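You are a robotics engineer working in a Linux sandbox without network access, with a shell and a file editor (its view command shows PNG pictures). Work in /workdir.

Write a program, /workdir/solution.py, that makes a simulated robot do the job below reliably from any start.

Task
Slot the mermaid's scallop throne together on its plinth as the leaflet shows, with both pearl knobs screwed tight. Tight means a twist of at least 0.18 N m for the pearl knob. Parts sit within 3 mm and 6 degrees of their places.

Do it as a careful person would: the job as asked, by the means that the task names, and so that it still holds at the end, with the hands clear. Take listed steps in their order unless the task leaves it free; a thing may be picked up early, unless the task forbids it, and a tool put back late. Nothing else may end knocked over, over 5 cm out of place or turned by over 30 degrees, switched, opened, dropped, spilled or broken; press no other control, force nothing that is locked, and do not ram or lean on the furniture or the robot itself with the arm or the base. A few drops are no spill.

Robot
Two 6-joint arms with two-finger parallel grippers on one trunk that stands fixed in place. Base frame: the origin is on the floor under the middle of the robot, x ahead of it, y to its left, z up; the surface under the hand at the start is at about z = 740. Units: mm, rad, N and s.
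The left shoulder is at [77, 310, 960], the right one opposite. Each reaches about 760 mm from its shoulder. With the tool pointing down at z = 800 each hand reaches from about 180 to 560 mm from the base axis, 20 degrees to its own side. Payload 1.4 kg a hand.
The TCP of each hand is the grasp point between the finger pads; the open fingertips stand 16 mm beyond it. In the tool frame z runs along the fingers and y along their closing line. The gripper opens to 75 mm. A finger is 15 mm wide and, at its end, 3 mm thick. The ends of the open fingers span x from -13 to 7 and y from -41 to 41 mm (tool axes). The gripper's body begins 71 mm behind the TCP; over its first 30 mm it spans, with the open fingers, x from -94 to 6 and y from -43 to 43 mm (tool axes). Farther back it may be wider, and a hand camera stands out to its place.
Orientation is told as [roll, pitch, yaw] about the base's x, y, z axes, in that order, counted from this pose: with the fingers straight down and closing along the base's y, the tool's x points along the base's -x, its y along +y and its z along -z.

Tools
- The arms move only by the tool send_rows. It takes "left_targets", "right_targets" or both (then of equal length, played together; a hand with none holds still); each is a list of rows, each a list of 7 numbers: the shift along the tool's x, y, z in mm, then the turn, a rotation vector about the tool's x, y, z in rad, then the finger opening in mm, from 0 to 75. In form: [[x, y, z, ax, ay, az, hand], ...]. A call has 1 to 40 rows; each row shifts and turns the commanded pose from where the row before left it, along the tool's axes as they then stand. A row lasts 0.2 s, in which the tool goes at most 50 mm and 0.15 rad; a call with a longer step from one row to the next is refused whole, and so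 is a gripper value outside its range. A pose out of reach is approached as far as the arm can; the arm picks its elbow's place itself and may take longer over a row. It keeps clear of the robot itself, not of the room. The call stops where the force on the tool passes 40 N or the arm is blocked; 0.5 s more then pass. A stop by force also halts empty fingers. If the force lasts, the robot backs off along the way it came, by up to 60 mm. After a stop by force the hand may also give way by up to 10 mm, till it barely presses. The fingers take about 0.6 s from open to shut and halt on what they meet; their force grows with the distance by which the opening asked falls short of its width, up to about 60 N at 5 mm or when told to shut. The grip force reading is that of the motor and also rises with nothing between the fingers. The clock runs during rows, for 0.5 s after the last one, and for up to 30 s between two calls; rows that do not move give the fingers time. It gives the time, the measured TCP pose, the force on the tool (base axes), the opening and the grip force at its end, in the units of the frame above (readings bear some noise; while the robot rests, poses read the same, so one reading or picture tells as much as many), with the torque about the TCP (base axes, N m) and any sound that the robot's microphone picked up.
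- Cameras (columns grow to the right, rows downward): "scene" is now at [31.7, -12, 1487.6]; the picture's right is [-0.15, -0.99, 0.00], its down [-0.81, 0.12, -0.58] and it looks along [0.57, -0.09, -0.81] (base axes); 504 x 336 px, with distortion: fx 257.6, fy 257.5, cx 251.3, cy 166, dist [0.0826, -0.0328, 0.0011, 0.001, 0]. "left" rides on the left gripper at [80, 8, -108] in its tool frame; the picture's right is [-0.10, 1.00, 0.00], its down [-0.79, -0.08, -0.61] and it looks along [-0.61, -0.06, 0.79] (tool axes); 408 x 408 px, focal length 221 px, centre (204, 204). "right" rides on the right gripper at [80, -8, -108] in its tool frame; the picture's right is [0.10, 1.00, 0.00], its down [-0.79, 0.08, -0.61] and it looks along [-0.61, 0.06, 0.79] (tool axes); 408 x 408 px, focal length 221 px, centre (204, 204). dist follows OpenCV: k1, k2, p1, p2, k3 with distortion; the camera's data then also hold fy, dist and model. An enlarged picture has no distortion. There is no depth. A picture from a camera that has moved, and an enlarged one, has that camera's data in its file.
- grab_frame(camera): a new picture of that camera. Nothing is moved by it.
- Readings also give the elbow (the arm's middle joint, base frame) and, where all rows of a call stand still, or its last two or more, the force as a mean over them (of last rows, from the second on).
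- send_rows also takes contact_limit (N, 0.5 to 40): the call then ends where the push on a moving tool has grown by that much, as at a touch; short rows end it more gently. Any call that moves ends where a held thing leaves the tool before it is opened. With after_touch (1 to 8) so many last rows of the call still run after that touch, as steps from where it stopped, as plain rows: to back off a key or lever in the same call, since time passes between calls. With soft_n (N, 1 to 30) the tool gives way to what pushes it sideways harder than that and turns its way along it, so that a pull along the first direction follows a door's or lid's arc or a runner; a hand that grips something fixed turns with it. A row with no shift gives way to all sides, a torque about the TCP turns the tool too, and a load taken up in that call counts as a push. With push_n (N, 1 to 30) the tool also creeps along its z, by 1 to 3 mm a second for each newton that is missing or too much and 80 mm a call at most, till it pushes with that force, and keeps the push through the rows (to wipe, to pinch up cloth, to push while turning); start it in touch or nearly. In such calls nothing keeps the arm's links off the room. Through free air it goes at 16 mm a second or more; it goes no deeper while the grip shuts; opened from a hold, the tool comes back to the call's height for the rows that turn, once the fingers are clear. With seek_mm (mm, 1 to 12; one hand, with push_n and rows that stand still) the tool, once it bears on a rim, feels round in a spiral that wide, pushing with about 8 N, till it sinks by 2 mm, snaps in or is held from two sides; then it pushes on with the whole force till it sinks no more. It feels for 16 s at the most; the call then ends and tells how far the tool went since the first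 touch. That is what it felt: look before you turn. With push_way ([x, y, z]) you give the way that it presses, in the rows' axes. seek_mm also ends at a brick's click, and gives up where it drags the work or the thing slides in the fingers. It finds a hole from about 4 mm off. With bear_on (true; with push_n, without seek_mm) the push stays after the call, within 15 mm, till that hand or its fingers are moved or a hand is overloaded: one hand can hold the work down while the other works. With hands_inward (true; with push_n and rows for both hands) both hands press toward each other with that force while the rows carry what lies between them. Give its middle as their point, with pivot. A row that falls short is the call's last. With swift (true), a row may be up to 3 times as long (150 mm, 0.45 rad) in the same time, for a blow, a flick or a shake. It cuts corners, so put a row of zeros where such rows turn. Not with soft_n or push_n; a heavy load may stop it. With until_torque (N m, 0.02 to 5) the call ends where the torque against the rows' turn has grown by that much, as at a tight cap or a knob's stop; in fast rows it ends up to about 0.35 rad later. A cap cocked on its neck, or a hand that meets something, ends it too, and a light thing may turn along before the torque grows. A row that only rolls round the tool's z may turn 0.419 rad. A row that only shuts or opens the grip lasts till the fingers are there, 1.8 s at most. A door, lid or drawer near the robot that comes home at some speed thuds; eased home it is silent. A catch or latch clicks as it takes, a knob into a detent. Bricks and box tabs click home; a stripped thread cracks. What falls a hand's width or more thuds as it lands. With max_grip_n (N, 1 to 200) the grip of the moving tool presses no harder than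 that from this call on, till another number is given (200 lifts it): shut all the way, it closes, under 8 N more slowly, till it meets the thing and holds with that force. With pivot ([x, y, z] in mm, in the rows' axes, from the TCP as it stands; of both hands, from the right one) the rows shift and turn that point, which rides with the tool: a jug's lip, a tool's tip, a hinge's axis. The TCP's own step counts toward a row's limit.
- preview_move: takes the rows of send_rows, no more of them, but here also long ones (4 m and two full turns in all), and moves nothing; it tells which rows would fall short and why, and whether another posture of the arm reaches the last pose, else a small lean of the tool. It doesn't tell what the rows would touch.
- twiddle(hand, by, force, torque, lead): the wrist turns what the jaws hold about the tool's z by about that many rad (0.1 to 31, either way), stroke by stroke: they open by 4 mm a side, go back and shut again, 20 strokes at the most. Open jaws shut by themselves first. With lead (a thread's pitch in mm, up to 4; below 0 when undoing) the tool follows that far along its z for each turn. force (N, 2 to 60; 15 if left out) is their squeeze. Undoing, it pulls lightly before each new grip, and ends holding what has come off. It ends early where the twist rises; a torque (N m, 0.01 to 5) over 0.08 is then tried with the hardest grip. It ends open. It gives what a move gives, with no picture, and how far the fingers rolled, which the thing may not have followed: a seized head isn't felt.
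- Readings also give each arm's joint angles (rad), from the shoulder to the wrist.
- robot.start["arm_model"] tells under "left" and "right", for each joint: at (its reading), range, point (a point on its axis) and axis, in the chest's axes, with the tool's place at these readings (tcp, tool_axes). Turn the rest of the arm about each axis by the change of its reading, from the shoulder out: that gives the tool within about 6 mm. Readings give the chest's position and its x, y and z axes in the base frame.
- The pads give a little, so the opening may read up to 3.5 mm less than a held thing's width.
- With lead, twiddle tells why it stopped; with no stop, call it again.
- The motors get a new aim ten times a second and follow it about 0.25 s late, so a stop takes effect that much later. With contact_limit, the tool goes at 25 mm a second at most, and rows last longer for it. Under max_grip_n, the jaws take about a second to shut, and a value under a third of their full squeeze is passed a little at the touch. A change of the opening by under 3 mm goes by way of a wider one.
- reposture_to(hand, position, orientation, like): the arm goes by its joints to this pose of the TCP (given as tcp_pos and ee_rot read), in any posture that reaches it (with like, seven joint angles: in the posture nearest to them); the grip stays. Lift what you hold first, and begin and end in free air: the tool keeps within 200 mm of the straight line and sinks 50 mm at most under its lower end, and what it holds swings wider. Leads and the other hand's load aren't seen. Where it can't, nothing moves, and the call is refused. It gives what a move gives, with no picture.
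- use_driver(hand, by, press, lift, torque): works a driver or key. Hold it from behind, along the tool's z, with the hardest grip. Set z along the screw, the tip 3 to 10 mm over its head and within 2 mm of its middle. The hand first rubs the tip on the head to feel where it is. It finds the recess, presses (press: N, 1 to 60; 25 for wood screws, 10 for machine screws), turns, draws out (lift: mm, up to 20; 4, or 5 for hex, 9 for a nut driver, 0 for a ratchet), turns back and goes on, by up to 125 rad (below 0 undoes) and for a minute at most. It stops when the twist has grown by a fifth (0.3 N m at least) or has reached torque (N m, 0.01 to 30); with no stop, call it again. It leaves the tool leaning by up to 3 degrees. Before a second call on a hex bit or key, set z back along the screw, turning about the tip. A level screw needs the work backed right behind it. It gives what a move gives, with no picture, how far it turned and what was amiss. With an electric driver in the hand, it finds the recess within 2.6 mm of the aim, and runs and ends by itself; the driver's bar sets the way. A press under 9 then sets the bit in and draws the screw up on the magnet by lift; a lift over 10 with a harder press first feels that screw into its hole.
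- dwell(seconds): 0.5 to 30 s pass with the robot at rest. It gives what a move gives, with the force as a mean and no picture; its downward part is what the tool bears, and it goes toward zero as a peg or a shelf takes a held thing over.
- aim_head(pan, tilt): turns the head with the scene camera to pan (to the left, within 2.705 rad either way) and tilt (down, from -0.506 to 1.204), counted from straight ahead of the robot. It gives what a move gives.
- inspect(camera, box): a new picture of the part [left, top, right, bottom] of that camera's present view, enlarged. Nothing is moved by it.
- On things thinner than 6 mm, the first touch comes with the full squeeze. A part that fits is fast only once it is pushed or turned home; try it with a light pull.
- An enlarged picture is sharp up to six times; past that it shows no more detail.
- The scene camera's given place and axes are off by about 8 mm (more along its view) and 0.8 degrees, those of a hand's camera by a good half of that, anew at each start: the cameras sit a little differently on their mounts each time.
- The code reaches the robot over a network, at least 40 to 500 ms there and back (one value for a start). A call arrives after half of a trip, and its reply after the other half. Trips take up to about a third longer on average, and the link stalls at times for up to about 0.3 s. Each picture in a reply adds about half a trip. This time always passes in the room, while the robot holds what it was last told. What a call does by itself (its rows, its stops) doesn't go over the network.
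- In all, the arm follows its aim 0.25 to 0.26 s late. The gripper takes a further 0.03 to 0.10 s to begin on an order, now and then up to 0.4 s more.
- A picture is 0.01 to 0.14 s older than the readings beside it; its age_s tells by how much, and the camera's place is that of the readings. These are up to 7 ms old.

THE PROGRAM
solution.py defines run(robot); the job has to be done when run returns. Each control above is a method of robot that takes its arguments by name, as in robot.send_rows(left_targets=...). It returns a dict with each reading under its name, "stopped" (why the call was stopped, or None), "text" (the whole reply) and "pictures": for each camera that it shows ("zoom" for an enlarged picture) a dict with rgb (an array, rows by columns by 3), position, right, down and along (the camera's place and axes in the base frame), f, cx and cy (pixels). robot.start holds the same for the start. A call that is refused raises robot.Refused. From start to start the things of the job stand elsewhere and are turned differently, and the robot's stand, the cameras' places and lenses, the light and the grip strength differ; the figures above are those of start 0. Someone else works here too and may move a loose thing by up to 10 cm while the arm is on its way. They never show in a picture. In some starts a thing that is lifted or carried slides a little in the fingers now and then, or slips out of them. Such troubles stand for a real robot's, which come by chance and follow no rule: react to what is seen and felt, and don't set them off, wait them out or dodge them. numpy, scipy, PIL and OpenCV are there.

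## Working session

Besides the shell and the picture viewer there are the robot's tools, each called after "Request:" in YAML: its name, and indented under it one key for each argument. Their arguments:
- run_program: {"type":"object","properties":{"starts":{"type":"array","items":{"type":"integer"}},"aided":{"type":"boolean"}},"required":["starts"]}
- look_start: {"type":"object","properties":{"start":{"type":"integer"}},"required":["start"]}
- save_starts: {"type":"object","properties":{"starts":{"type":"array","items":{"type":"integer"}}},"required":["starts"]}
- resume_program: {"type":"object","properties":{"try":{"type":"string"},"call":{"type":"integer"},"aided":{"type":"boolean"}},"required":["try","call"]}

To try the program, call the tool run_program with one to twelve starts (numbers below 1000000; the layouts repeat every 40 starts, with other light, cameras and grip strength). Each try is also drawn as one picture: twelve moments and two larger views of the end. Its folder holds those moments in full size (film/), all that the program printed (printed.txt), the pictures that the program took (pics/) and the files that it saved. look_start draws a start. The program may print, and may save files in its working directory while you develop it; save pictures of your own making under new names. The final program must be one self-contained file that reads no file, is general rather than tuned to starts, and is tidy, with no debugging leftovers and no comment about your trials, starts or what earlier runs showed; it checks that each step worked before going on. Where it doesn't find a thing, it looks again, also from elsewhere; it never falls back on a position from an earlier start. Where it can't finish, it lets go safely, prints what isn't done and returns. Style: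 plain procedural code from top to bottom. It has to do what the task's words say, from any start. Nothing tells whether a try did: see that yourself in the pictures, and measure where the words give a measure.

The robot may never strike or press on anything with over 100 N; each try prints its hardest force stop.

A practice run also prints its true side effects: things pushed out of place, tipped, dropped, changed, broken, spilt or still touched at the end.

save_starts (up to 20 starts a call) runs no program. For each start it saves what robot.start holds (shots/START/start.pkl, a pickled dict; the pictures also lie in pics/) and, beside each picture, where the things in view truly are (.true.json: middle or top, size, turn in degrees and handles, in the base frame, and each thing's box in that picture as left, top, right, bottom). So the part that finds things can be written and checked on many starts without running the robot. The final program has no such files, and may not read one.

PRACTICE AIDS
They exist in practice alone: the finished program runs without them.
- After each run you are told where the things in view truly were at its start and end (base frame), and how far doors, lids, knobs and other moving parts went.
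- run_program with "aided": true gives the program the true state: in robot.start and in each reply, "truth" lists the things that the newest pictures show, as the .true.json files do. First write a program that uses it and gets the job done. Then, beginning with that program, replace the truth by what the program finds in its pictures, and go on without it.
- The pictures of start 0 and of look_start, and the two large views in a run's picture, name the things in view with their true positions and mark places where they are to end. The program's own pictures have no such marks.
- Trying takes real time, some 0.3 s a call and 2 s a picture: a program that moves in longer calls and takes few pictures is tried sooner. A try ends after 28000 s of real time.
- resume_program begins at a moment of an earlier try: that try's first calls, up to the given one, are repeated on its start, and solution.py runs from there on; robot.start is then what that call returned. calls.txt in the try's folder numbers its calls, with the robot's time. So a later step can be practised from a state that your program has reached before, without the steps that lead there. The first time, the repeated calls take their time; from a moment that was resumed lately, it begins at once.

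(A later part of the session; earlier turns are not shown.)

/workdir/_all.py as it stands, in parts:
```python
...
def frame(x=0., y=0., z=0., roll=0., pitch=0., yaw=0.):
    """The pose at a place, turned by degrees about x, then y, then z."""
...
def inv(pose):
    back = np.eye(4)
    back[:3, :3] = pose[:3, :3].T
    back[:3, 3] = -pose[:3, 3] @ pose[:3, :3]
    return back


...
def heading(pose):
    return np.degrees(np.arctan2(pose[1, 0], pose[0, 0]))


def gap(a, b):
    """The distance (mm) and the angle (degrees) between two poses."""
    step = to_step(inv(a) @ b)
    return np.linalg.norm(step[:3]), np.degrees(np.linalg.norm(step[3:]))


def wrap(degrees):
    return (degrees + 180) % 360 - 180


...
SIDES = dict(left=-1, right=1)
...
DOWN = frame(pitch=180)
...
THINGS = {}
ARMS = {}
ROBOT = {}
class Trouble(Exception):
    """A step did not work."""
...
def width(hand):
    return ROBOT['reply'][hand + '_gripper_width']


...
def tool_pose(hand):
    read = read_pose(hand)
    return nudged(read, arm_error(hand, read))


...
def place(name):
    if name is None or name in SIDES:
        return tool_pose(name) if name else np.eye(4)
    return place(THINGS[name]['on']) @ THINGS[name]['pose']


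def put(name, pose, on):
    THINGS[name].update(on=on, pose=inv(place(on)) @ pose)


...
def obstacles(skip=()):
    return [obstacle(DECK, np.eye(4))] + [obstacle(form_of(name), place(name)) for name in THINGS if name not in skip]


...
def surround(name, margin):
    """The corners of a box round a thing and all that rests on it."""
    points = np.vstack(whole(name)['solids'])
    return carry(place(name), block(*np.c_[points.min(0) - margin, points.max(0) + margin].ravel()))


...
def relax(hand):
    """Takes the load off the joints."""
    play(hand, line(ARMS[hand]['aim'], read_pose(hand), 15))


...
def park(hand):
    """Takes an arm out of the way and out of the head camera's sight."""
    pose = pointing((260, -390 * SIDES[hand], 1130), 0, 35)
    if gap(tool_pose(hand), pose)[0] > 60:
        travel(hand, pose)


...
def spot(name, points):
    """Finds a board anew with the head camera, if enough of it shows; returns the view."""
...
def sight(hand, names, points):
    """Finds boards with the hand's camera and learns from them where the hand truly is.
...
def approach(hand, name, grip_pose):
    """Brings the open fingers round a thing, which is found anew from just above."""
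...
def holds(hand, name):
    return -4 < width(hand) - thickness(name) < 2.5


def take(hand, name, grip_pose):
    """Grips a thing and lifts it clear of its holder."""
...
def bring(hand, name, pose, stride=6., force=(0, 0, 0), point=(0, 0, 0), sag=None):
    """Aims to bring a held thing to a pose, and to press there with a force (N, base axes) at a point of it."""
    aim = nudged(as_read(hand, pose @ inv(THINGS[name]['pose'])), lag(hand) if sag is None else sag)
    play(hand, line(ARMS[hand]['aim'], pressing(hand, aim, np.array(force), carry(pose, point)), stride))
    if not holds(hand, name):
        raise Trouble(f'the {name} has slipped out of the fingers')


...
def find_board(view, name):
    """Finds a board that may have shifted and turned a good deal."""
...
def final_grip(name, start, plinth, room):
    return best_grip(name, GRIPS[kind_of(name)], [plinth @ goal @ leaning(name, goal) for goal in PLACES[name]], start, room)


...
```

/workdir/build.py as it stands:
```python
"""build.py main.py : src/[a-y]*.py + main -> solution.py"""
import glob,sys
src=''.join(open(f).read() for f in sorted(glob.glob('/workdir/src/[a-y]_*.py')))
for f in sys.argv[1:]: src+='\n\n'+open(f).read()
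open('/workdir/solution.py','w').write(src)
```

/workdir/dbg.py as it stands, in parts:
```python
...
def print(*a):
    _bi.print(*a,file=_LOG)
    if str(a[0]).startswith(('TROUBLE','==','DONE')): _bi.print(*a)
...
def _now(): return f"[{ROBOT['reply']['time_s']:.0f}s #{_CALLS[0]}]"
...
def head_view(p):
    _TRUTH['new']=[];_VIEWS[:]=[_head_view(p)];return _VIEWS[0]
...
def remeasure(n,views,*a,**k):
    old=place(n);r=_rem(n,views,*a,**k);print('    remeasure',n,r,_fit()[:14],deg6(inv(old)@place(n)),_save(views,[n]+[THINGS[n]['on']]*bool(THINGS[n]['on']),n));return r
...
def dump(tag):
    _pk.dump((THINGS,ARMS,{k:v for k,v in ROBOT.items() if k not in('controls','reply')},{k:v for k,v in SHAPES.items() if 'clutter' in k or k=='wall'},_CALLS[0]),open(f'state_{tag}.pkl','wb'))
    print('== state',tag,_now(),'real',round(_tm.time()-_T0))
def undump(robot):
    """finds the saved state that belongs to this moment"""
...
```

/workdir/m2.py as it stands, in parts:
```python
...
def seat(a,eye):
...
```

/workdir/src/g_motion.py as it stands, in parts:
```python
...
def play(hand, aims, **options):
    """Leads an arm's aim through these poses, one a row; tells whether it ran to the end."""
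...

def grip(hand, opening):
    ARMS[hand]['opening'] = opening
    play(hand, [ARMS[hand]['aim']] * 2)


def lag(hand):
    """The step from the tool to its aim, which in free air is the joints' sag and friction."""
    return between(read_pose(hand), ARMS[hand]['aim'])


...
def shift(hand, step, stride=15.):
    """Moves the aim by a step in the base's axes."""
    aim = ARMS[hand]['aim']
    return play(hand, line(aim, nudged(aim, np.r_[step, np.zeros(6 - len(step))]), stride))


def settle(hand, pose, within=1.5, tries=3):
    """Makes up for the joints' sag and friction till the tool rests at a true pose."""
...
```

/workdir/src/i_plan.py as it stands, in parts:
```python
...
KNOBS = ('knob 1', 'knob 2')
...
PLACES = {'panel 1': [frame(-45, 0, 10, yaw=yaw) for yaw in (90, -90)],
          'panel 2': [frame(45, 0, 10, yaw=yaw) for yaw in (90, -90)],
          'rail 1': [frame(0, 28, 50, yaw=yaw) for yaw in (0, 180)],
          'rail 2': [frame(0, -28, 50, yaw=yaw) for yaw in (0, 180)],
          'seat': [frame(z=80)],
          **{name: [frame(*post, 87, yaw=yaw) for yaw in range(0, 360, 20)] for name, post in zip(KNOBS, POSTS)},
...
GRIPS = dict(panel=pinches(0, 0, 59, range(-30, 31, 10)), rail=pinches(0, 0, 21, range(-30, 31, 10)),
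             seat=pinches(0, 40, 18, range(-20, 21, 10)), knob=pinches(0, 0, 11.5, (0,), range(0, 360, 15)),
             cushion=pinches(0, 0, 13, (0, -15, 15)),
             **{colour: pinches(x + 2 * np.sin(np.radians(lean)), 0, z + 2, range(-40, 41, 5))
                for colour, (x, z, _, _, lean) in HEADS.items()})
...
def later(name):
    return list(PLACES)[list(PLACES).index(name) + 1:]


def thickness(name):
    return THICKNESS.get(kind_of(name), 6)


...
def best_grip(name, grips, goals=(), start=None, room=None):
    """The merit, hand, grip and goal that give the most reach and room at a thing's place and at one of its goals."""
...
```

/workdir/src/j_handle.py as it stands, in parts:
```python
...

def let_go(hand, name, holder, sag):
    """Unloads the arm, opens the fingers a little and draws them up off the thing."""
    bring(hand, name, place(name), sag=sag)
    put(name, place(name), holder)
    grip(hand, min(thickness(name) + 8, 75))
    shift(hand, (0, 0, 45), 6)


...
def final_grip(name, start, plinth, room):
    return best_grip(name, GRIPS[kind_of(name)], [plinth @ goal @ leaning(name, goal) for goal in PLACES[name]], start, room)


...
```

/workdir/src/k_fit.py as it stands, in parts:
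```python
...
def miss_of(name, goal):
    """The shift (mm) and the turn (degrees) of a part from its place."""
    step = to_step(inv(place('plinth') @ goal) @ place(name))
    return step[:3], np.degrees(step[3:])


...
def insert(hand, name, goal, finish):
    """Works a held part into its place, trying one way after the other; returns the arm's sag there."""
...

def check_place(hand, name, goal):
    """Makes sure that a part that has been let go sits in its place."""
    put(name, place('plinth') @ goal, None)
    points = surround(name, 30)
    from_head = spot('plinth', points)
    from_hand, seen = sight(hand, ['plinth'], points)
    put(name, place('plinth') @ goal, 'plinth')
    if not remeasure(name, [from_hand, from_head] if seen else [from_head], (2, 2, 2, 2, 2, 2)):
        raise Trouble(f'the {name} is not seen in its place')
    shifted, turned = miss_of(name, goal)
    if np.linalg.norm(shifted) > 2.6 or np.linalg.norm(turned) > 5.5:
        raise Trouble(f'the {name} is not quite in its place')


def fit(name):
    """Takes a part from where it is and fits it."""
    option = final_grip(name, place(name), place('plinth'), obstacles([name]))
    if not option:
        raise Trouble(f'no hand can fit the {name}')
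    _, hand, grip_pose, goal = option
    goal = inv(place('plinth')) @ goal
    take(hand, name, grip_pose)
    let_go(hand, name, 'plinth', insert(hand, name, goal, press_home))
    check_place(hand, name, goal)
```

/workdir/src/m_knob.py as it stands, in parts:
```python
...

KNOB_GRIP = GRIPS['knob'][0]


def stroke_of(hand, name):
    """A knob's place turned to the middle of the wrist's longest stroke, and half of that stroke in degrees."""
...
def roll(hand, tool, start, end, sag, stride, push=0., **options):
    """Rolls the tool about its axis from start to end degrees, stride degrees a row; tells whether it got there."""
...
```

```bash
cd /workdir
cat >> src/m_knob.py <<'E'


def roll_of(hand, tool):
    return wrap(heading(tool) - heading(tool_pose(hand)))


def close_on(hand, name, tool, angle, force):
    """Opens the fingers, rolls them round a knob to an angle and shuts them on it; returns the arm's sag there."""
    grip(hand, 42)
    roll(hand, tool, roll_of(hand, tool), angle, lag(hand) * (.5, .5, .5, 0, 0, 0), 16, swift=True)
    settle(hand, tool @ frame(yaw=angle), 2., 2)
    sag = lag(hand)
    grip(hand, 0, force)
    if not holds(hand, name):
        raise Trouble(f'the {name} is not on its post')
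    return sag


def run_down(hand, name, degrees):
    """Screws a knob down with a light grip by so many degrees; tells whether it came to bear before that."""
    goal, half = stroke_of(hand, name)
    tool = frame(z=2) @ place('plinth') @ goal @ KNOB_GRIP
    while degrees > 10:
        stroke = min(2 * half, degrees)
        sag = close_on(hand, name, tool, -half, 10)
        if not roll(hand, tool, -half, stroke - half, sag, 8, until_torque=.12):
            return True
        degrees -= stroke
    return False
E
python3 - <<'E'
s=open('/workdir/src/g_motion.py').read()
s=s.replace('''def grip(hand, opening):
    ARMS[hand]['opening'] = opening
    play(hand, [ARMS[hand]['aim']] * 2)
''','''def grip(hand, opening, force=200):
    ARMS[hand]['opening'] = opening
    play(hand, [ARMS[hand]['aim']] * 2, max_grip_n=force)
''')
open('/workdir/src/g_motion.py','w').write(s)
E
cat > main2.py <<'E'
def z(hand,text=''):
    v=head_view(surround('plinth',40))
    print('truth',text,_now(),[(t['centre'][2],t['yaw'],t['tilt']) for t in _TRUTH['new'] if 'knob' in t['name'] or 'seat' in t['name'] or 'plinth' in t['name']],'twist',np.degrees(lag(hand)[5]).round(2),'M',ROBOT['reply'][hand+'_moment'][2],width(hand),ROBOT['reply'][hand+'_gripper_force'],'J6',ROBOT['reply'][hand+'_joint angles'][-1])
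def leave(hand):
    grip(hand,42);shift(hand,(0,0,45),8)
def run(robot):
    try:
        undump(robot)
        hand='right'
        print(run_down(hand,'knob 1',5.2*360-110));z(hand);leave(hand)
        name='knob 2'
        _, hand, grip_pose, goal = final_grip(name, place(name), place('plinth'), obstacles([name]))
        take(hand, name, grip_pose)
        THINGS[name]['pose'][:3,:3]=DOWN[:3,:3]
        goal,stroke=stroke_of(hand,name);print('stroke',stroke);home=place('plinth')@goal
        sag=insert(hand,name,goal,start_thread)
        bring(hand,name,place(name),sag=sag)
        put(name,frame(z=3)@home,'plinth')
        print(run_down(hand,name,5.6*360-110));z(hand)
        dump('both')
        print(run_down(hand,name,360));z(hand);leave(hand)
        name='knob 1'
        goal,half=stroke_of(hand,name)
        put(name,frame(z=1)@place('plinth')@goal,'plinth')
        approach(hand,name,KNOB_GRIP)
        print(run_down(hand,name,720));z(hand)
        dump('snug')
        tool = frame(z=2) @ place('plinth') @ goal @ KNOB_GRIP
        sag=close_on(hand,name,tool,-30,200)
        for k in range(40):
            roll(hand,tool,-30+2*k,-28+2*k,sag,3);print(k,round(roll_of(hand,tool),1),'twist',np.degrees(lag(hand)[5]).round(2),'M',ROBOT['reply'][hand+'_moment'][2])
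            if k%4==3: z(hand)
            if abs(ROBOT['reply'][hand+'_moment'][2])>.8: break
        z(hand)
    except Trouble as e:
        print('TROUBLE',e);dump('trouble')
E
python3 build.py dbg.py main2.py
```

```text
(no output)
```

Request:
resume_program:
  try: "023_start1"
  call: 284
  aided: true

```text
start 1: the program ran to its end; ended at 791 s after 152 calls; force stops 0; side effects: th knob is still touched; picture: runs/024_start1/film.png
truly, at the start (base frame, mm): throne plinth middle [476.0, -107.0, 789.0], turned -104.0 degrees; teal side panel middle [445.0, -404.0, 783.0], turned -89.0 degrees; blue cross rail middle [361.0, -406.0, 763.0], turned -89.0 degrees; teal side panel middle [487.0, -403.0, 783.0], turned -89.0 degrees; blue cross rail middle [403.0, -405.0, 763.0], turned -89.0 degrees; throne seat middle [436.0, -265.0, 751.0], turned -9.0 degrees; pink shell rib middle [545.0, 290.0, 808.0], turned -99.0 degrees; yellow shell rib middle [568.0, 167.0, 803.0], turned -99.0 degrees; yellow shell rib middle [443.0, 187.0, 803.0], turned -99.0 degrees; orange shell rib middle [500.0, 275.0, 792.0], turned -99.0 degrees; orange shell rib middle [583.0, 262.0, 792.0], turned -99.0 degrees; purple shell rib middle [526.0, 173.0, 780.0], turned -99.0 degrees; purple shell rib middle [459.0, 285.0, 780.0], turned -99.0 degrees; red velvet cushion middle [556.0, 55.0, 749.0], turned -13.0 degrees; pearl knob middle [328.0, -7.0, 752.0], turned 26.0 degrees; pearl knob middle [400.0, 29.0, 752.0], turned -121.0 degrees
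truly, at the end (base frame, mm): throne plinth middle [359.0, -15.0, 789.0], turned -73.0 degrees; teal side panel middle [345.0, 29.0, 785.0], turned 17.0 degrees; teal side panel middle [371.0, -57.0, 785.0], turned 17.0 degrees; throne seat middle [360.0, -16.0, 833.0], turned -73.0 degrees; pink shell rib middle [474.0, 286.0, 808.0], turned -100.0 degrees; yellow shell rib middle [498.0, 162.0, 803.0], turned -100.0 degrees; yellow shell rib middle [370.0, 185.0, 803.0], turned -100.0 degrees; orange shell rib middle [432.0, 272.0, 792.0], turned -100.0 degrees; orange shell rib middle [515.0, 257.0, 792.0], turned -100.0 degrees; purple shell rib middle [456.0, 169.0, 780.0], turned -100.0 degrees; purple shell rib middle [392.0, 283.0, 780.0], turned -100.0 degrees; red velvet cushion middle [447.0, -151.0, 749.0], turned -42.0 degrees; pearl knob middle [345.0, -91.0, 838.0], turned -98.0 degrees; pearl knob middle [305.0, 39.0, 843.0], turned 17.0 degrees; rib rack middle [443.0, 216.0, 751.0], turned -100.0 degrees; tail fabric middle [434.0, 429.0, 748.0], turned -13.0 degrees
== resumed 023_start1/state_onpost.pkl 0.6
== state both [688s #355] real 294
== state snug [743s #381] real 366
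```

```bash
cd /workdir && cut -c1-200 runs/024_start1/log.txt | grep -v "travel\|spot" | sed -n '1,110p'
```

```text
== resumed 023_start1/state_onpost.pkl 0.6
   >> 289 send_rows stopped in row 29 (right hand): the torque grew by the amount asked; the commanded pose is now the measured one ['stopped in row 29 (right hand): the torque grew by the amount aske
True
truth  [512s #290] [(789.0, -72.0, 0), (831.0, -72.0, 0), (752.0, -5.0, 0), (844.0, -106.0, 0)] twist 0.0 M 0.02 26.0 12.3 J6 1.799
TAKE [516s #292] knob 2 right tilt 0 reach [53.2]
    sight right True share [94] sd [0.4 1.  1.7 0.2 0.2 0.1] err [ 6.6 -4.4  0. ] [1.8 2.  2.8] 
    remeasure knob 2 True share [52] sd  [-3.1  1.5 -0.  -0.  -0.   0. ] o1
   at grip [525s #298] [-0.8  0.4 -0.2 -0.  -0.2 -0.1]
   taken [529s #300] width 25.5
stroke 110
    sight right True share [72] sd [0.1 0.1 0.2 0.1 0.1 0.1] err [ 10.1 -15.9   0.1] [-1.8  2.1  2.4] 
    in_hand knob 2 [60. 65.] [ 1.1 -0.1  0.   0.   0.   0. ] o2
   gauged [535s #303] [ 3.9  0.2 46.1] [-0.3  9.7 -0.6]
     bring 304 F [0. 0. 0.] want [ 4.   0.  28.5] miss [-0.1  0.1  0.8] ang [ 0.1 10.   0.3] lag [-0.4 -0.3 -3.8]
     bring 305 F [0. 0. 0.] want [ 4.   0.  19.5] miss [ 0.4  0.7 -1.3] ang [-0.2 10.   0.1] lag [-0.2 -1.2 -2.5]
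    sight right True share [71] sd [0.1 0.1 0.1 0.1 0.1 0.1] err [ 10.5 -17.    0.4] [-1.7  2.2  2.5] 
    in_hand knob 2 [77. 71.] [-0.1  0.  -0.   0.  -0.   0. ] o3
   gauged [538s #307] [ 4.4 -0.2 18.3] [-0.1 10.   0.2]
     bring 308 F [0. 0. 0.] want [ 4.   0.  15.5] miss [-0.1 -0.   0.8] ang [ 0.  10.   0.3] lag [-0.2 -1.1 -3.3]
     bring 309 F [0. 0. 0.] want [ 4.  0. 14.] miss [ 0.3 -0.1 -0.2] ang [ 0.2 10.   0. ] lag [-0.5 -1.1 -3.1]
     bring 310 F [ 0.  0. -2.] want [ 4.   0.  10.5] miss [ 1.4  0.9 -1.1] ang [ 0.2 10.   0.1] lag [-0.1 -1.2 -6.8]
     bring 311 F [-2.  0. -2.] want [-1.  0.  9.] miss [-0.4  0.  -1.1] ang [ 0.1 10.5 -0.4] lag [-10.6  -8.1  -4.7]
     bring 312 F [-0.5  0.  -3. ] want [0. 0. 6.] miss [ 0.4  0.4 -1.1] ang [-0.   0.3 -0.4] lag [-5.3 -4.2 -8.1]
     bring 314 F [0. 0. 4.] want [-1.   1.5  6.8] miss [ 0.3 -0.5 -2.1] ang [  -0.8    0.3 -109.7] lag [4.3 4.2 8.2]
     bring 315 F [0. 0. 0.] want [-0.8  1.   4.7] miss [-0.4 -0.  -0.5] ang [  -1.     0.4 -109.7] lag [-0.2 -0.9 -2.6]
False
truth  [688s #355] [(789.0, -72.0, 0), (831.0, -72.0, 0), (839.0, -114.0, 0), (844.0, -106.0, 0)] twist -0.25 M 0.07 26.4 12.5 J6 0.572
== state both [688s #355] real 294
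   >> 365 send_rows stopped in row 8 (right hand): the torque grew by the amount asked; the commanded pose is now the measured one ['stopped in row 8 (right hand): the torque grew by the amount asked;
True
truth  [714s #366] [(789.0, -72.0, 0), (833.0, -72.0, 2), (838.0, -11.0, 0), (844.0, -106.0, 0)] twist 0.0 M -0.07 26.3 10.9 J6 -1.005
    sight right True share [74] sd [0.2 0.1 0.1 0.1 0.1 0.1] err [ 11.  -18.1  -9.9] [-5.1  0.3  2.3] 
    remeasure knob 1 True share [41 51]  [ 0.4  0.7  0.  -2.4 -0.5  0. ] o4
   at grip [726s #374] [ 0.8 -0.2  1.5 -0.   0.2 -0.1]
   >> 380 send_rows stopped in row 29 (right hand): the torque grew by the amount asked; the commanded pose is now the measured one ['stopped in row 29 (right hand): the torque grew by the amount aske
True
truth  [743s #381] [(789.0, -71.0, 0), (834.0, -71.0, 3), (838.0, -66.0, 0), (844.0, 93.0, 0)] twist 0.0 M -0.06 26.4 8.6 J6 1.497
== state snug [743s #381] real 366
0 -29.5 twist -1.45 M 0.21
1 -28.7 twist -2.57 M 0.33
2 -27.5 twist -3.37 M 0.27
3 -25.6 twist -3.53 M 0.31
truth  [753s #390] [(789.0, -71.0, 0), (833.0, -71.0, 2), (838.0, -96.0, 1), (844.0, 83.0, 0)] twist -3.53 M 0.31 25.5 59.8 J6 -0.421
4 -23.5 twist -3.36 M 0.29
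5 -21.5 twist -3.34 M 0.33
6 -19.5 twist -3.33 M 0.42
7 -17.4 twist -3.25 M 0.37
truth  [757s #395] [(789.0, -72.0, 0), (833.0, -71.0, 2), (838.0, -96.0, 1), (844.0, 76.0, 0)] twist -3.25 M 0.37 25.5 59.9 J6 -0.286
8 -15.3 twist -3.14 M 0.32
9 -13.4 twist -3.24 M 0.33
10 -11.1 twist -2.94 M 0.34
11 -9.4 twist -3.22 M 0.27
truth  [761s #400] [(789.0, -72.0, 0), (833.0, -72.0, 2), (838.0, -97.0, 1), (844.0, 68.0, 0)] twist -3.22 M 0.27 25.5 60.1 J6 -0.159
12 -7.4 twist -3.22 M 0.3
13 -5.4 twist -3.21 M 0.33
14 -3.4 twist -3.18 M 0.39
15 -1.5 twist -3.29 M 0.29
truth  [766s #405] [(789.0, -72.0, 0), (833.0, -72.0, 2), (838.0, -97.0, 1), (844.0, 61.0, 0)] twist -3.29 M 0.29 25.5 60.0 J6 -0.033
16 0.7 twist -3.17 M 0.43
17 2.6 twist -3.23 M 0.35
18 4.5 twist -3.26 M 0.32
19 6.4 twist -3.37 M 0.44
truth  [770s #410] [(789.0, -73.0, 0), (833.0, -72.0, 2), (838.0, -97.0, 1), (844.0, 54.0, 0)] twist -3.37 M 0.44 25.5 60.4 J6 0.093
20 8.5 twist -3.29 M 0.43
21 10.4 twist -3.35 M 0.3
22 12.4 twist -3.34 M 0.45
23 14.6 twist -3.17 M 0.4
truth  [774s #415] [(789.0, -73.0, 0), (833.0, -73.0, 2), (838.0, -97.0, 1), (844.0, 46.0, 0)] twist -3.17 M 0.4 25.5 60.0 J6 0.225
24 16.5 twist -3.28 M 0.31
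25 18.6 twist -3.16 M 0.29
26 20.5 twist -3.27 M 0.35
27 22.5 twist -3.27 M 0.29
truth  [778s #420] [(789.0, -73.0, 0), (833.0, -73.0, 2), (838.0, -97.0, 1), (844.0, 39.0, 0)] twist -3.27 M 0.29 25.5 59.9 J6 0.351
28 24.5 twist -3.27 M 0.29
29 26.5 twist -3.27 M 0.25
30 28.5 twist -3.27 M 0.3
31 30.6 twist -3.21 M 0.46
truth  [782s #425] [(789.0, -73.0, 0), (833.0, -73.0, 2), (838.0, -97.0, 1), (844.0, 31.0, 0)] twist -3.21 M 0.46 25.5 59.9 J6 0.482
32 32.7 twist -3.1 M 0.24
33 34.5 twist -3.26 M 0.36
34 36.5 twist -3.31 M 0.3
35 38.5 twist -3.32 M 0.31
truth  [787s #430] [(789.0, -73.0, 0), (833.0, -73.0, 2), (838.0, -97.0, 1), (844.0, 24.0, 0)] twist -3.32 M 0.31 25.5 59.8 J6 0.611
36 40.5 twist -3.32 M 0.25
37 42.5 twist -3.31 M 0.4
38 44.7 twist -3.14 M 0.39
39 46.8 twist -3.02 M 0.25
truth  [791s #435] [(789.0, -73.0, 0), (833.0, -73.0, 2), (838.0, -98.0, 1), (843.0, 17.0, 0)] twist -3.02 M 0.25 25.4 59.9 J6 0.744
truth  [791s #436] [(789.0, -73.0, 0), (833.0, -73.0, 2), (838.0, -98.0, 1), (843.0, 17.0, 0)] twist -3.02 M 0.25 25.4 59.9 J6 0.744
```

```bash
cd /workdir && python3 - <<'E'
s=open('src/m_knob.py').read()
a=s.index('def run_down')
s=s[:a]+'''def run_down(hand, name, degrees):
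    """Screws a knob down with a light grip by so many degrees."""
    goal, half = stroke_of(hand, name)
    tool = frame(z=2) @ place('plinth') @ goal @ KNOB_GRIP
    count = int(np.ceil(degrees / half / 2))
    for _ in range(count):
        sag = close_on(hand, name, tool, -degrees / count / 2, 10)
        roll(hand, tool, -degrees / count / 2, degrees / count / 2, sag, 16, swift=True)
'''
open('src/m_knob.py','w').write(s)
s=open('main2.py').read()
a=s.index("        print(run_down(hand,name,5.6")
s=s[:a].replace("5.2*360","5.4*360")+'''        print(run_down(hand,name,5.4*360-110));z(hand)
        dump('both')
        for name in ('knob 2','knob 1','knob 2','knob 1'):
          goal,half=stroke_of(hand,name)
          tool = frame(z=2) @ place('plinth') @ goal @ KNOB_GRIP
          if gap(tool,tool_pose(hand))[0]>20:
            put(name,frame(z=1)@place('plinth')@goal,'plinth')
            approach(hand,name,KNOB_GRIP)
          M=0
          for j in range(3):
            sag=close_on(hand,name,tool,-half,200);out=[];z(hand,'closed')
            a=-half
            while a<half-8:
              step=8 if M<.13 else 2
              roll(hand,tool,a,a+step,sag,5);a+=step;M=ROBOT['reply'][hand+'_moment'][2];out.append(f"{roll_of(hand,tool):.0f}:{-np.degrees(lag(hand)[5]):.1f}/{M:.2f}")
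              if M>.4 or -np.degrees(lag(hand)[5])>3: break
            print(name,' '.join(out));z(hand)
            if a<half-8: break
          relax(hand);leave(hand);z(hand,'left')
        dump('tight')
    except Trouble as e:
        print('TROUBLE',e);dump('trouble')
'''
open('main2.py','w').write(s)
E
python3 build.py dbg.py main2.py
```

```text
(no output)
```

Request:
resume_program:
  try: "023_start1"
  call: 284
  aided: true

```text
start 1: the program ran to its end; ended at 891 s after 239 calls; force stops 0; side effects: none; picture: runs/025_start1/film.png
truly, at the start (base frame, mm): throne plinth middle [476.0, -107.0, 789.0], turned -104.0 degrees; teal side panel middle [445.0, -404.0, 783.0], turned -89.0 degrees; blue cross rail middle [361.0, -406.0, 763.0], turned -89.0 degrees; teal side panel middle [487.0, -403.0, 783.0], turned -89.0 degrees; blue cross rail middle [403.0, -405.0, 763.0], turned -89.0 degrees; throne seat middle [436.0, -265.0, 751.0], turned -9.0 degrees; pink shell rib middle [545.0, 290.0, 808.0], turned -99.0 degrees; yellow shell rib middle [568.0, 167.0, 803.0], turned -99.0 degrees; yellow shell rib middle [443.0, 187.0, 803.0], turned -99.0 degrees; orange shell rib middle [500.0, 275.0, 792.0], turned -99.0 degrees; orange shell rib middle [583.0, 262.0, 792.0], turned -99.0 degrees; purple shell rib middle [526.0, 173.0, 780.0], turned -99.0 degrees; purple shell rib middle [459.0, 285.0, 780.0], turned -99.0 degrees; red velvet cushion middle [556.0, 55.0, 749.0], turned -13.0 degrees; pearl knob middle [328.0, -7.0, 752.0], turned 26.0 degrees; pearl knob middle [400.0, 29.0, 752.0], turned -121.0 degrees
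truly, at the end (base frame, mm): throne plinth middle [354.0, -20.0, 789.0], turned -74.0 degrees; teal side panel middle [342.0, 23.0, 785.0], turned 16.0 degrees; teal side panel middle [366.0, -64.0, 785.0], turned 15.0 degrees; throne seat middle [355.0, -21.0, 831.0], turned -74.0 degrees; pink shell rib middle [474.0, 286.0, 808.0], turned -100.0 degrees; yellow shell rib middle [498.0, 162.0, 803.0], turned -100.0 degrees; yellow shell rib middle [370.0, 185.0, 803.0], turned -100.0 degrees; orange shell rib middle [432.0, 272.0, 792.0], turned -100.0 degrees; orange shell rib middle [515.0, 257.0, 792.0], turned -100.0 degrees; purple shell rib middle [456.0, 169.0, 780.0], turned -100.0 degrees; purple shell rib middle [392.0, 283.0, 780.0], turned -100.0 degrees; pearl knob middle [339.0, -95.0, 839.0], turned 131.0 degrees; pearl knob middle [302.0, 36.0, 839.0], turned -168.0 degrees; rib rack middle [443.0, 216.0, 751.0], turned -100.0 degrees; tail fabric middle [434.0, 429.0, 748.0], turned -13.0 degrees; throne leaflet middle [716.0, -147.0, 873.0], turned -99.0 degrees
== resumed 023_start1/state_onpost.pkl 0.6
== state both [728s #387] real 277
== state tight [891s #523] real 571
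```

```bash
cd /workdir && cut -c1-700 runs/025_start1/log.txt | grep -v "travel\|spot\|bring\|sight\|in_hand" | sed -n '1,60p'
```

```text
== resumed 023_start1/state_onpost.pkl 0.6
None
truth  [592s #323] [(789.0, -72.0, 0), (831.0, -72.0, 0), (752.0, -5.0, 0), (840.0, 81.0, 0)] twist -0.64 M 0.03 26.3 12.0 J6 1.649
TAKE [596s #325] knob 2 right tilt 0 reach [53.2]
    remeasure knob 2 True share [50] sd  [-3.1  1.4 -0.   0.  -0.   0. ] o1
   at grip [606s #332] [ 0.   0.5  0.2 -0.  -0.2  0. ]
   taken [610s #334] width 25.5
stroke 110
   gauged [615s #337] [ 6.7 -0.1 45.9] [-0.4  9.7 -0.7]
   gauged [619s #341] [ 3.1 -0.4 18.7] [-0.1 10.6  0.3]
None
truth  [728s #387] [(789.0, -72.0, 0), (831.0, -72.0, 0), (839.0, -33.0, 0), (840.0, 81.0, 0)] twist -0.48 M 0.06 26.3 12.8 J6 1.648
== state both [728s #387] real 277
truth closed [735s #391] [(789.0, -72.0, 0), (831.0, -72.0, 0), (839.0, -33.0, 0), (840.0, 81.0, 0)] twist -0.13 M 0.01 25.4 60.2 J6 -1.784
knob 2 -103:1.0/0.04 -95:1.2/0.03 -87:0.6/0.03 -79:0.8/0.02 -71:0.9/0.06 -63:0.8/0.05 -55:0.7/0.03 -47:0.7/0.06 -39:0.7/0.04 -31:0.8/0.01 -23:0.7/0.03 -15:0.9/0.04 -6:0.4/0.06 1:0.7/0.10 9:0.8/0.04 17:0.8/0.04 25:0.9/0.07 33:0.8/0.04 41:1.0/0.08 49:1.3/0.09 57:1.4/0.08 64:1.9/0.17 66:2.0/0.11 74:2.0/0.24 76:2.2/0.24 78:2.2/0.34 80:2.3/0.24 81:2.8/0.18 84:2.3/0.24 85:2.7/0.42
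truth  [770s #422] [(789.0, -73.0, 0), (832.0, -73.0, 0), (839.0, 132.0, 0), (840.0, 80.0, 0)] twist -2.66 M 0.42 25.4 60.4 J6 1.384
truth left [774s #426] [(789.0, -73.0, 0), (832.0, -73.0, 0), (839.0, 132.0, 0), (840.0, 80.0, 0)] twist -0.1 M 0.02 42.0 0.1 J6 1.382
    remeasure knob 1 True share [46 69]  [-0.4  0.2  0.1 -1.  -0.2 -0. ] o4
   at grip [785s #433] [ 0.7 -0.5  0.3 -0.2  0.1  0.1]
truth closed [790s #438] [(789.0, -73.0, 0), (832.0, -73.0, 0), (839.0, 132.0, 0), (840.0, 79.0, 0)] twist -0.07 M -0.04 25.7 60.2 J6 -1.831
knob 1 -103:1.2/0.02 -95:1.1/0.08 -88:1.8/0.06 -80:1.6/0.08 -71:1.1/0.06 -63:1.4/0.13 -62:1.5/0.02 -53:1.0/0.12 -45:1.3/0.09 -37:1.2/0.08 -29:0.9/0.10 -21:1.4/0.04 -13:1.1/0.08 -5:1.5/0.15 -3:1.5/0.05 5:1.4/0.08 13:1.5/0.06 21:1.3/0.10 29:1.4/0.09 37:1.3/0.11 44:1.6/0.19 46:1.7/0.08 54:1.8/0.09 62:2.0/0.08 70:1.6/0.08 78:1.7/0.10 86:1.6/0.11 95:0.9/0.24 97:1.0/0.10 105:1.0/0.17
truth  [826s #469] [(789.0, -73.0, 0), (831.0, -73.0, 0), (839.0, 132.0, 0), (839.0, -134.0, 0)] twist -1.03 M 0.17 25.7 59.9 J6 1.714
truth closed [833s #473] [(789.0, -73.0, 0), (831.0, -73.0, 0), (839.0, 132.0, 0), (839.0, -134.0, 0)] twist -0.11 M -0.04 25.7 59.9 J6 -1.833
knob 1 -110:1.8/0.04 -102:2.4/0.06 -94:2.0/0.18 -92:2.3/0.14 -90:1.7/0.17 -88:1.8/0.22 -86:1.7/0.16 -84:1.8/0.25 -82:2.5/0.23 -81:2.6/0.18 -78:1.8/0.26 -77:3.2/0.46
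truth  [846s #486] [(789.0, -73.0, 0), (831.0, -73.0, 0), (839.0, 132.0, 0), (839.0, -167.0, 0)] twist -3.24 M 0.46 25.6 60.0 J6 -1.257
truth left [849s #490] [(789.0, -73.0, 0), (831.0, -73.0, 0), (839.0, 132.0, 0), (839.0, -167.0, 0)] twist -0.41 M 0.01 41.6 0.1 J6 -1.265
    remeasure knob 2 True share [58 63]  [ 0.1  0.3 -0.  -0.7 -0.8 -0. ] o5
   at grip [860s #496] [-0.9 -0.6 -0.4 -0.2 -0.   0.3]
truth closed [865s #500] [(789.0, -73.0, 0), (831.0, -73.0, 0), (839.0, 132.0, 0), (839.0, -167.0, 0)] twist -0.14 M 0.01 25.7 59.9 J6 -1.752
knob 2 -106:3.9/0.49
truth  [866s #502] [(789.0, -74.0, 0), (831.0, -74.0, 0), (839.0, 131.0, 0), (839.0, -168.0, 0)] twist -3.86 M 0.49 25.4 59.9 J6 -1.667
truth left [870s #506] [(789.0, -74.0, 0), (831.0, -74.0, 0), (839.0, 131.0, 0), (839.0, -168.0, 0)] twist -0.29 M 0.02 42.5 0.0 J6 -1.672
    remeasure knob 1 True share [55 68]  [-0.5  0.2  0.1 -0.9 -0.   0. ] o6
   at grip [880s #512] [-0.4  0.9 -1.3  0.1 -0.1 -0.2]
truth closed [886s #517] [(789.0, -74.0, 0), (831.0, -74.0, 0), (839.0, 131.0, 0), (839.0, -167.0, 0)] twist -0.11 M 0.0 25.8 59.4 J6 -1.803
knob 1 -106:4.1/0.66
truth  [887s #519] [(789.0, -74.0, 0), (831.0, -74.0, 0), (839.0, 131.0, 0), (839.0, -168.0, 0)] twist -4.13 M 0.66 25.8 59.3 J6 -1.731
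truth left [891s #523] [(789.0, -74.0, 0), (831.0, -74.0, 0), (839.0, 131.0, 0), (839.0, -168.0, 0)] twist -0.22 M -0.02 41.6 0.0 J6 -1.738
== state tight [891s #523] real 571
```

```bash
cd /workdir && python3 - <<'E'
s=open('src/m_knob.py').read()
a=s.index('def run_down')
s=s[:a]+'''def screw_on(hand, name):
    """Sets a held knob on its post and runs it down till it's just clear of the seat, which one knob alone would tip."""
    THINGS[name]['pose'][:3, :3] = inv(KNOB_GRIP)[:3, :3]
    goal, half = stroke_of(hand, name)
    bring(hand, name, place(name), sag=insert(hand, name, goal, start_thread))
    put(name, frame(z=1) @ place('plinth') @ goal, 'plinth')
    tool, degrees = frame(z=2) @ place('plinth') @ goal @ KNOB_GRIP, FREE_TURNS * 360 - half
    count = int(np.ceil(degrees / half / 2))
    for _ in range(count):
        sag = close_on(hand, name, tool, -degrees / count / 2, 10)
        roll(hand, tool, -degrees / count / 2, degrees / count / 2, sag, 16, swift=True)
    draw_off(hand, 42)


def twist_home(hand, name, tool, half):
    """One stroke in small steps with the hardest grip; tells whether the knob withstood the full twist."""
    sag, angle, step, firm = close_on(hand, name, tool, -half, 200), -half, 2.5, 0
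    while angle < half - step:
        roll(hand, tool, angle, angle + step, sag, 5)
        angle += step
        wound = -np.degrees(lag(hand)[5])
        firm = firm + 1 if wound > WIND_UP else 0
        if firm == 2:
            break
        step = np.interp(wound, (1.2, 1.8, WIND_UP), (8, 3, .7))
    relax(hand)
    return firm == 2


def tighten(name):
    """Tightens a knob; the twist shows in how far the soft wrist winds up."""
    hand = best_grip(name, GRIPS['knob'], room=obstacles([name, 'plinth']))[1]
    goal, half = stroke_of(hand, name)
    THINGS[name]['pose'] = goal
    approach(hand, name, KNOB_GRIP)
    for _ in range(6):
        if twist_home(hand, name, frame(z=2) @ place('plinth') @ goal @ KNOB_GRIP, half):
            return draw_off(hand, 42)
        spot('plinth', surround('plinth', 30))
    raise Trouble(f'the {name} does not get tight')
'''
s=s.replace("KNOB_GRIP = GRIPS['knob'][0]\n","KNOB_GRIP = GRIPS['knob'][0]\nFREE_TURNS = 5.3\nWIND_UP = 2.6  # degrees, about 0.3 N m beyond the wrist's friction\n")
s=s.replace("    bring(hand, name, place(name), sag=insert(hand, name, goal, start_thread))\n","    sag = insert(hand, name, goal, start_thread)\n    bring(hand, name, place(name), sag=sag)\n")
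open('src/m_knob.py','w').write(s)
s=open('src/j_handle.py').read()
s=s.replace('''    put(name, place(name), holder)
    grip(hand, min(thickness(name) + 8, 75))
    shift(hand, (0, 0, 45), 6)
''','''    put(name, place(name), holder)
    draw_off(hand, min(thickness(name) + 8, 75))
''').replace('''def let_go(''','''def draw_off(hand, opening):
    grip(hand, opening)
    shift(hand, (0, 0, 45), 6)


def let_go(''')
s=s.replace("for goal in PLACES[name]], start, room)","for goal in places_of(name)], start, room)")
open('src/j_handle.py','w').write(s)
s=open('src/i_plan.py').read()
s=s.replace('''def thickness(''','''def places_of(name):
    """A part's places on the plinth; those on the seat go by where the seat has come to lie."""
    if THINGS['seat']['on'] == 'plinth' and name in later(KNOBS[-1]):
        return [THINGS['seat']['pose'] @ inv(PLACES['seat'][0]) @ goal for goal in PLACES[name]]
    return PLACES[name]


def thickness(''')
open('src/i_plan.py','w').write(s)
s=open('src/k_fit.py').read()
a=s.index('def fit(name)')
open('src/k_fit.py','w').write(s[:a].rstrip()+'\n')
open('src/n_job.py','w').write('''

def fit(name):
    """Takes a part from where it is and fits it."""
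    option = final_grip(name, place(name), place('plinth'), obstacles([name]))
    if not option:
        raise Trouble(f'no hand can fit the {name}')
    _, hand, grip_pose, goal = option
    goal = inv(place('plinth')) @ goal
    take(hand, name, grip_pose)
    if name in KNOBS:
        return screw_on(hand, name)
    let_go(hand, name, 'plinth', insert(hand, name, goal, press_home))
    check_place(hand, name, goal)
''')
E
cat > main2.py <<'E'
def run(robot):
    try:
        undump(robot)
        check_place('right','seat',PLACES['seat'][0])
        for n in list(PLACES)[7:-2]:
            if THINGS[n]['on']!='plinth':
                fit(n);dump(n.replace(' ',''))
    except Trouble as e:
        print('TROUBLE',e);dump('trouble')
E
python3 build.py dbg.py main2.py
```

```text
(no output)
```

Request:
resume_program:
  try: "025_start1"
  call: 523
  aided: true

```text
start 1: the program ran to its end; ended at 888 s after 2 calls; force stops 0; side effects: none; picture: runs/026_start1/film.png
truly, at the start (base frame, mm): throne plinth middle [476.0, -107.0, 789.0], turned -104.0 degrees; teal side panel middle [445.0, -404.0, 783.0], turned -89.0 degrees; blue cross rail middle [361.0, -406.0, 763.0], turned -89.0 degrees; teal side panel middle [487.0, -403.0, 783.0], turned -89.0 degrees; blue cross rail middle [403.0, -405.0, 763.0], turned -89.0 degrees; throne seat middle [436.0, -265.0, 751.0], turned -9.0 degrees; pink shell rib middle [545.0, 290.0, 808.0], turned -99.0 degrees; yellow shell rib middle [568.0, 167.0, 803.0], turned -99.0 degrees; yellow shell rib middle [443.0, 187.0, 803.0], turned -99.0 degrees; orange shell rib middle [500.0, 275.0, 792.0], turned -99.0 degrees; orange shell rib middle [583.0, 262.0, 792.0], turned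 -99.0 degrees; purple shell rib middle [526.0, 173.0, 780.0], turned -99.0 degrees; purple shell rib middle [459.0, 285.0, 780.0], turned -99.0 degrees; red velvet cushion middle [556.0, 55.0, 749.0], turned -13.0 degrees; pearl knob middle [328.0, -7.0, 752.0], turned 26.0 degrees; pearl knob middle [400.0, 29.0, 752.0], turned -121.0 degrees
truly, at the end (base frame, mm): throne plinth middle [352.0, -20.0, 789.0], turned -78.0 degrees; throne seat middle [353.0, -21.0, 831.0], turned -78.0 degrees; pink shell rib middle [474.0, 286.0, 808.0], turned -100.0 degrees; yellow shell rib middle [498.0, 162.0, 803.0], turned -100.0 degrees; yellow shell rib middle [370.0, 185.0, 803.0], turned -100.0 degrees; orange shell rib middle [432.0, 272.0, 792.0], turned -100.0 degrees; orange shell rib middle [515.0, 257.0, 792.0], turned -100.0 degrees; purple shell rib middle [456.0, 169.0, 780.0], turned -100.0 degrees; purple shell rib middle [392.0, 283.0, 780.0], turned -100.0 degrees; pearl knob middle [332.0, -94.0, 839.0], turned 120.0 degrees; pearl knob middle [304.0, 39.0, 839.0], turned -154.0 degrees; rib rack middle [443.0, 216.0, 751.0], turned -100.0 degrees; tail fabric middle [434.0, 429.0, 748.0], turned -13.0 degrees; throne leaflet middle [716.0, -147.0, 873.0], turned -99.0 degrees
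== resumed 025_start1/state_tight.pkl 4.3
TROUBLE the seat is not seen in its place
== state trouble [887s #525] real 579
```

```bash
cd /workdir && cut -c1-150 runs/026_start1/log.txt | grep -v "travel\|spot\|F .*0\. .*0\. .*0\.\] want" | sed -n '1,100p'
```

```text
== resumed 025_start1/state_tight.pkl 4.3
    sight right False share [21] sd [0.8 2.1 0.7 1.4 0.8 0.4] err [ 13.5 -19.   -5.7] [-2.8  1.2  2.4] o1
    remeasure seat False share [0] sd [ [0. 0. 0. 0. 0. 0.] o2
  FAIL check_place the seat is not seen in its place share [0] sd [2. 2. 2. 2. 2. 2.]
TROUBLE the seat is not seen in its place
== state trouble [887s #525] real 579
```

```bash
cd /workdir && cat >> src/n_job.py <<'E'


def tighten_knobs():
    """Tightens the knobs in turn, and then measures where that has left the plinth and the seat."""
    for name in (KNOBS[1], *KNOBS):
        tighten(name)
    check_seat()


def check_seat():
    for hand in SIDES:
        park(hand)
    find_board(head_view(surround('plinth', 50)), 'plinth')
    check_place(None, 'seat', PLACES['seat'][0])
E
python3 - <<'E'
s=open('/workdir/src/k_fit.py').read()
a=s.index('def check_place')
s=s[:a]+'''def check_place(hand, name, goal):
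    """Makes sure that a part that has been let go sits in its place; a hand over it may help to see that."""
    put(name, place('plinth') @ goal, None)
    points = surround(name, 45)
    views = [spot('plinth', points)]
    if hand:
        from_hand, seen = sight(hand, ['plinth'], points)
        views = [from_hand] * seen + views
    put(name, place('plinth') @ goal, 'plinth')
    if not remeasure(name, views, (2, 2, 2, 2, 2, 2)):
        raise Trouble(f'the {name} is not seen in its place')
    shifted, turned = miss_of(name, goal)
    if np.linalg.norm(shifted) > 2.6 or np.linalg.norm(turned) > 5.5:
        raise Trouble(f'the {name} is not quite in its place')
'''
open('/workdir/src/k_fit.py','w').write(s)
E
sed -i "s/check_place('right','seat',PLACES\['seat'\]\[0\])/check_seat()/" main2.py; python3 build.py dbg.py main2.py
```

```text
(no output)
```

Request:
resume_program:
  try: "025_start1"
  call: 523
  aided: true

```text
start 1: the program ran to its end; ended at 1195 s after 180 calls; force stops 0; side effects: none; picture: runs/027_start1/film.png
truly, at the start (base frame, mm): throne plinth middle [476.0, -107.0, 789.0], turned -104.0 degrees; teal side panel middle [445.0, -404.0, 783.0], turned -89.0 degrees; blue cross rail middle [361.0, -406.0, 763.0], turned -89.0 degrees; teal side panel middle [487.0, -403.0, 783.0], turned -89.0 degrees; blue cross rail middle [403.0, -405.0, 763.0], turned -89.0 degrees; throne seat middle [436.0, -265.0, 751.0], turned -9.0 degrees; pink shell rib middle [545.0, 290.0, 808.0], turned -99.0 degrees; yellow shell rib middle [568.0, 167.0, 803.0], turned -99.0 degrees; yellow shell rib middle [443.0, 187.0, 803.0], turned -99.0 degrees; orange shell rib middle [500.0, 275.0, 792.0], turned -99.0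 degrees; orange shell rib middle [583.0, 262.0, 792.0], turned -99.0 degrees; purple shell rib middle [526.0, 173.0, 780.0], turned -99.0 degrees; purple shell rib middle [459.0, 285.0, 780.0], turned -99.0 degrees; red velvet cushion middle [556.0, 55.0, 749.0], turned -13.0 degrees; pearl knob middle [328.0, -7.0, 752.0], turned 26.0 degrees; pearl knob middle [400.0, 29.0, 752.0], turned -121.0 degrees
truly, at the end (base frame, mm): throne plinth middle [352.0, -20.0, 789.0], turned -78.0 degrees; teal side panel middle [361.0, -64.0, 785.0], turned 12.0 degrees; throne seat middle [353.0, -21.0, 831.0], turned -78.0 degrees; pink shell rib middle [474.0, 286.0, 808.0], turned -100.0 degrees; yellow shell rib middle [400.0, -51.0, 884.0], turned -78.0 degrees; yellow shell rib middle [383.0, 26.0, 884.0], turned 102.0 degrees; orange shell rib middle [378.0, 50.0, 873.0], turned 102.0 degrees; orange shell rib middle [405.0, -75.0, 873.0], turned -78.0 degrees; purple shell rib middle [375.0, 67.0, 860.0], turned 102.0 degrees; purple shell rib middle [409.0, -92.0, 860.0], turned -78.0 degrees; red velvet cushion middle [447.0, -151.0, 749.0], turned -42.0 degrees; pearl knob middle [332.0, -94.0, 839.0], turned 120.0 degrees; pearl knob middle [304.0, 39.0, 839.0], turned -154.0 degrees; rib rack middle [443.0, 216.0, 751.0], turned -100.0 degrees; throne leaflet middle [716.0, -147.0, 873.0], turned -99.0 degrees; panel rack middle [424.0, -404.0, 748.0], turned -89.0 degrees
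truly, parts that move: teal mailer right inner wall turns from 90 (shut) to 0 (open) degrees: -0 at the start, -0 to -0 on the way, -0 at the end; teal mailer right wall top turns from 90 (shut) to 0 (open) degrees: -0 at the start, -0 to -0 on the way, -0 at the end
== resumed 026_start1/state_trouble.pkl 1.1
== state purple1 [939s #556] real 84
== state purple2 [991s #585] real 164
== state orange1 [1033s #614] real 245
== state orange2 [1090s #644] real 345
== state yellow1 [1133s #675] real 431
== state yellow2 [1194s #705] real 543
```

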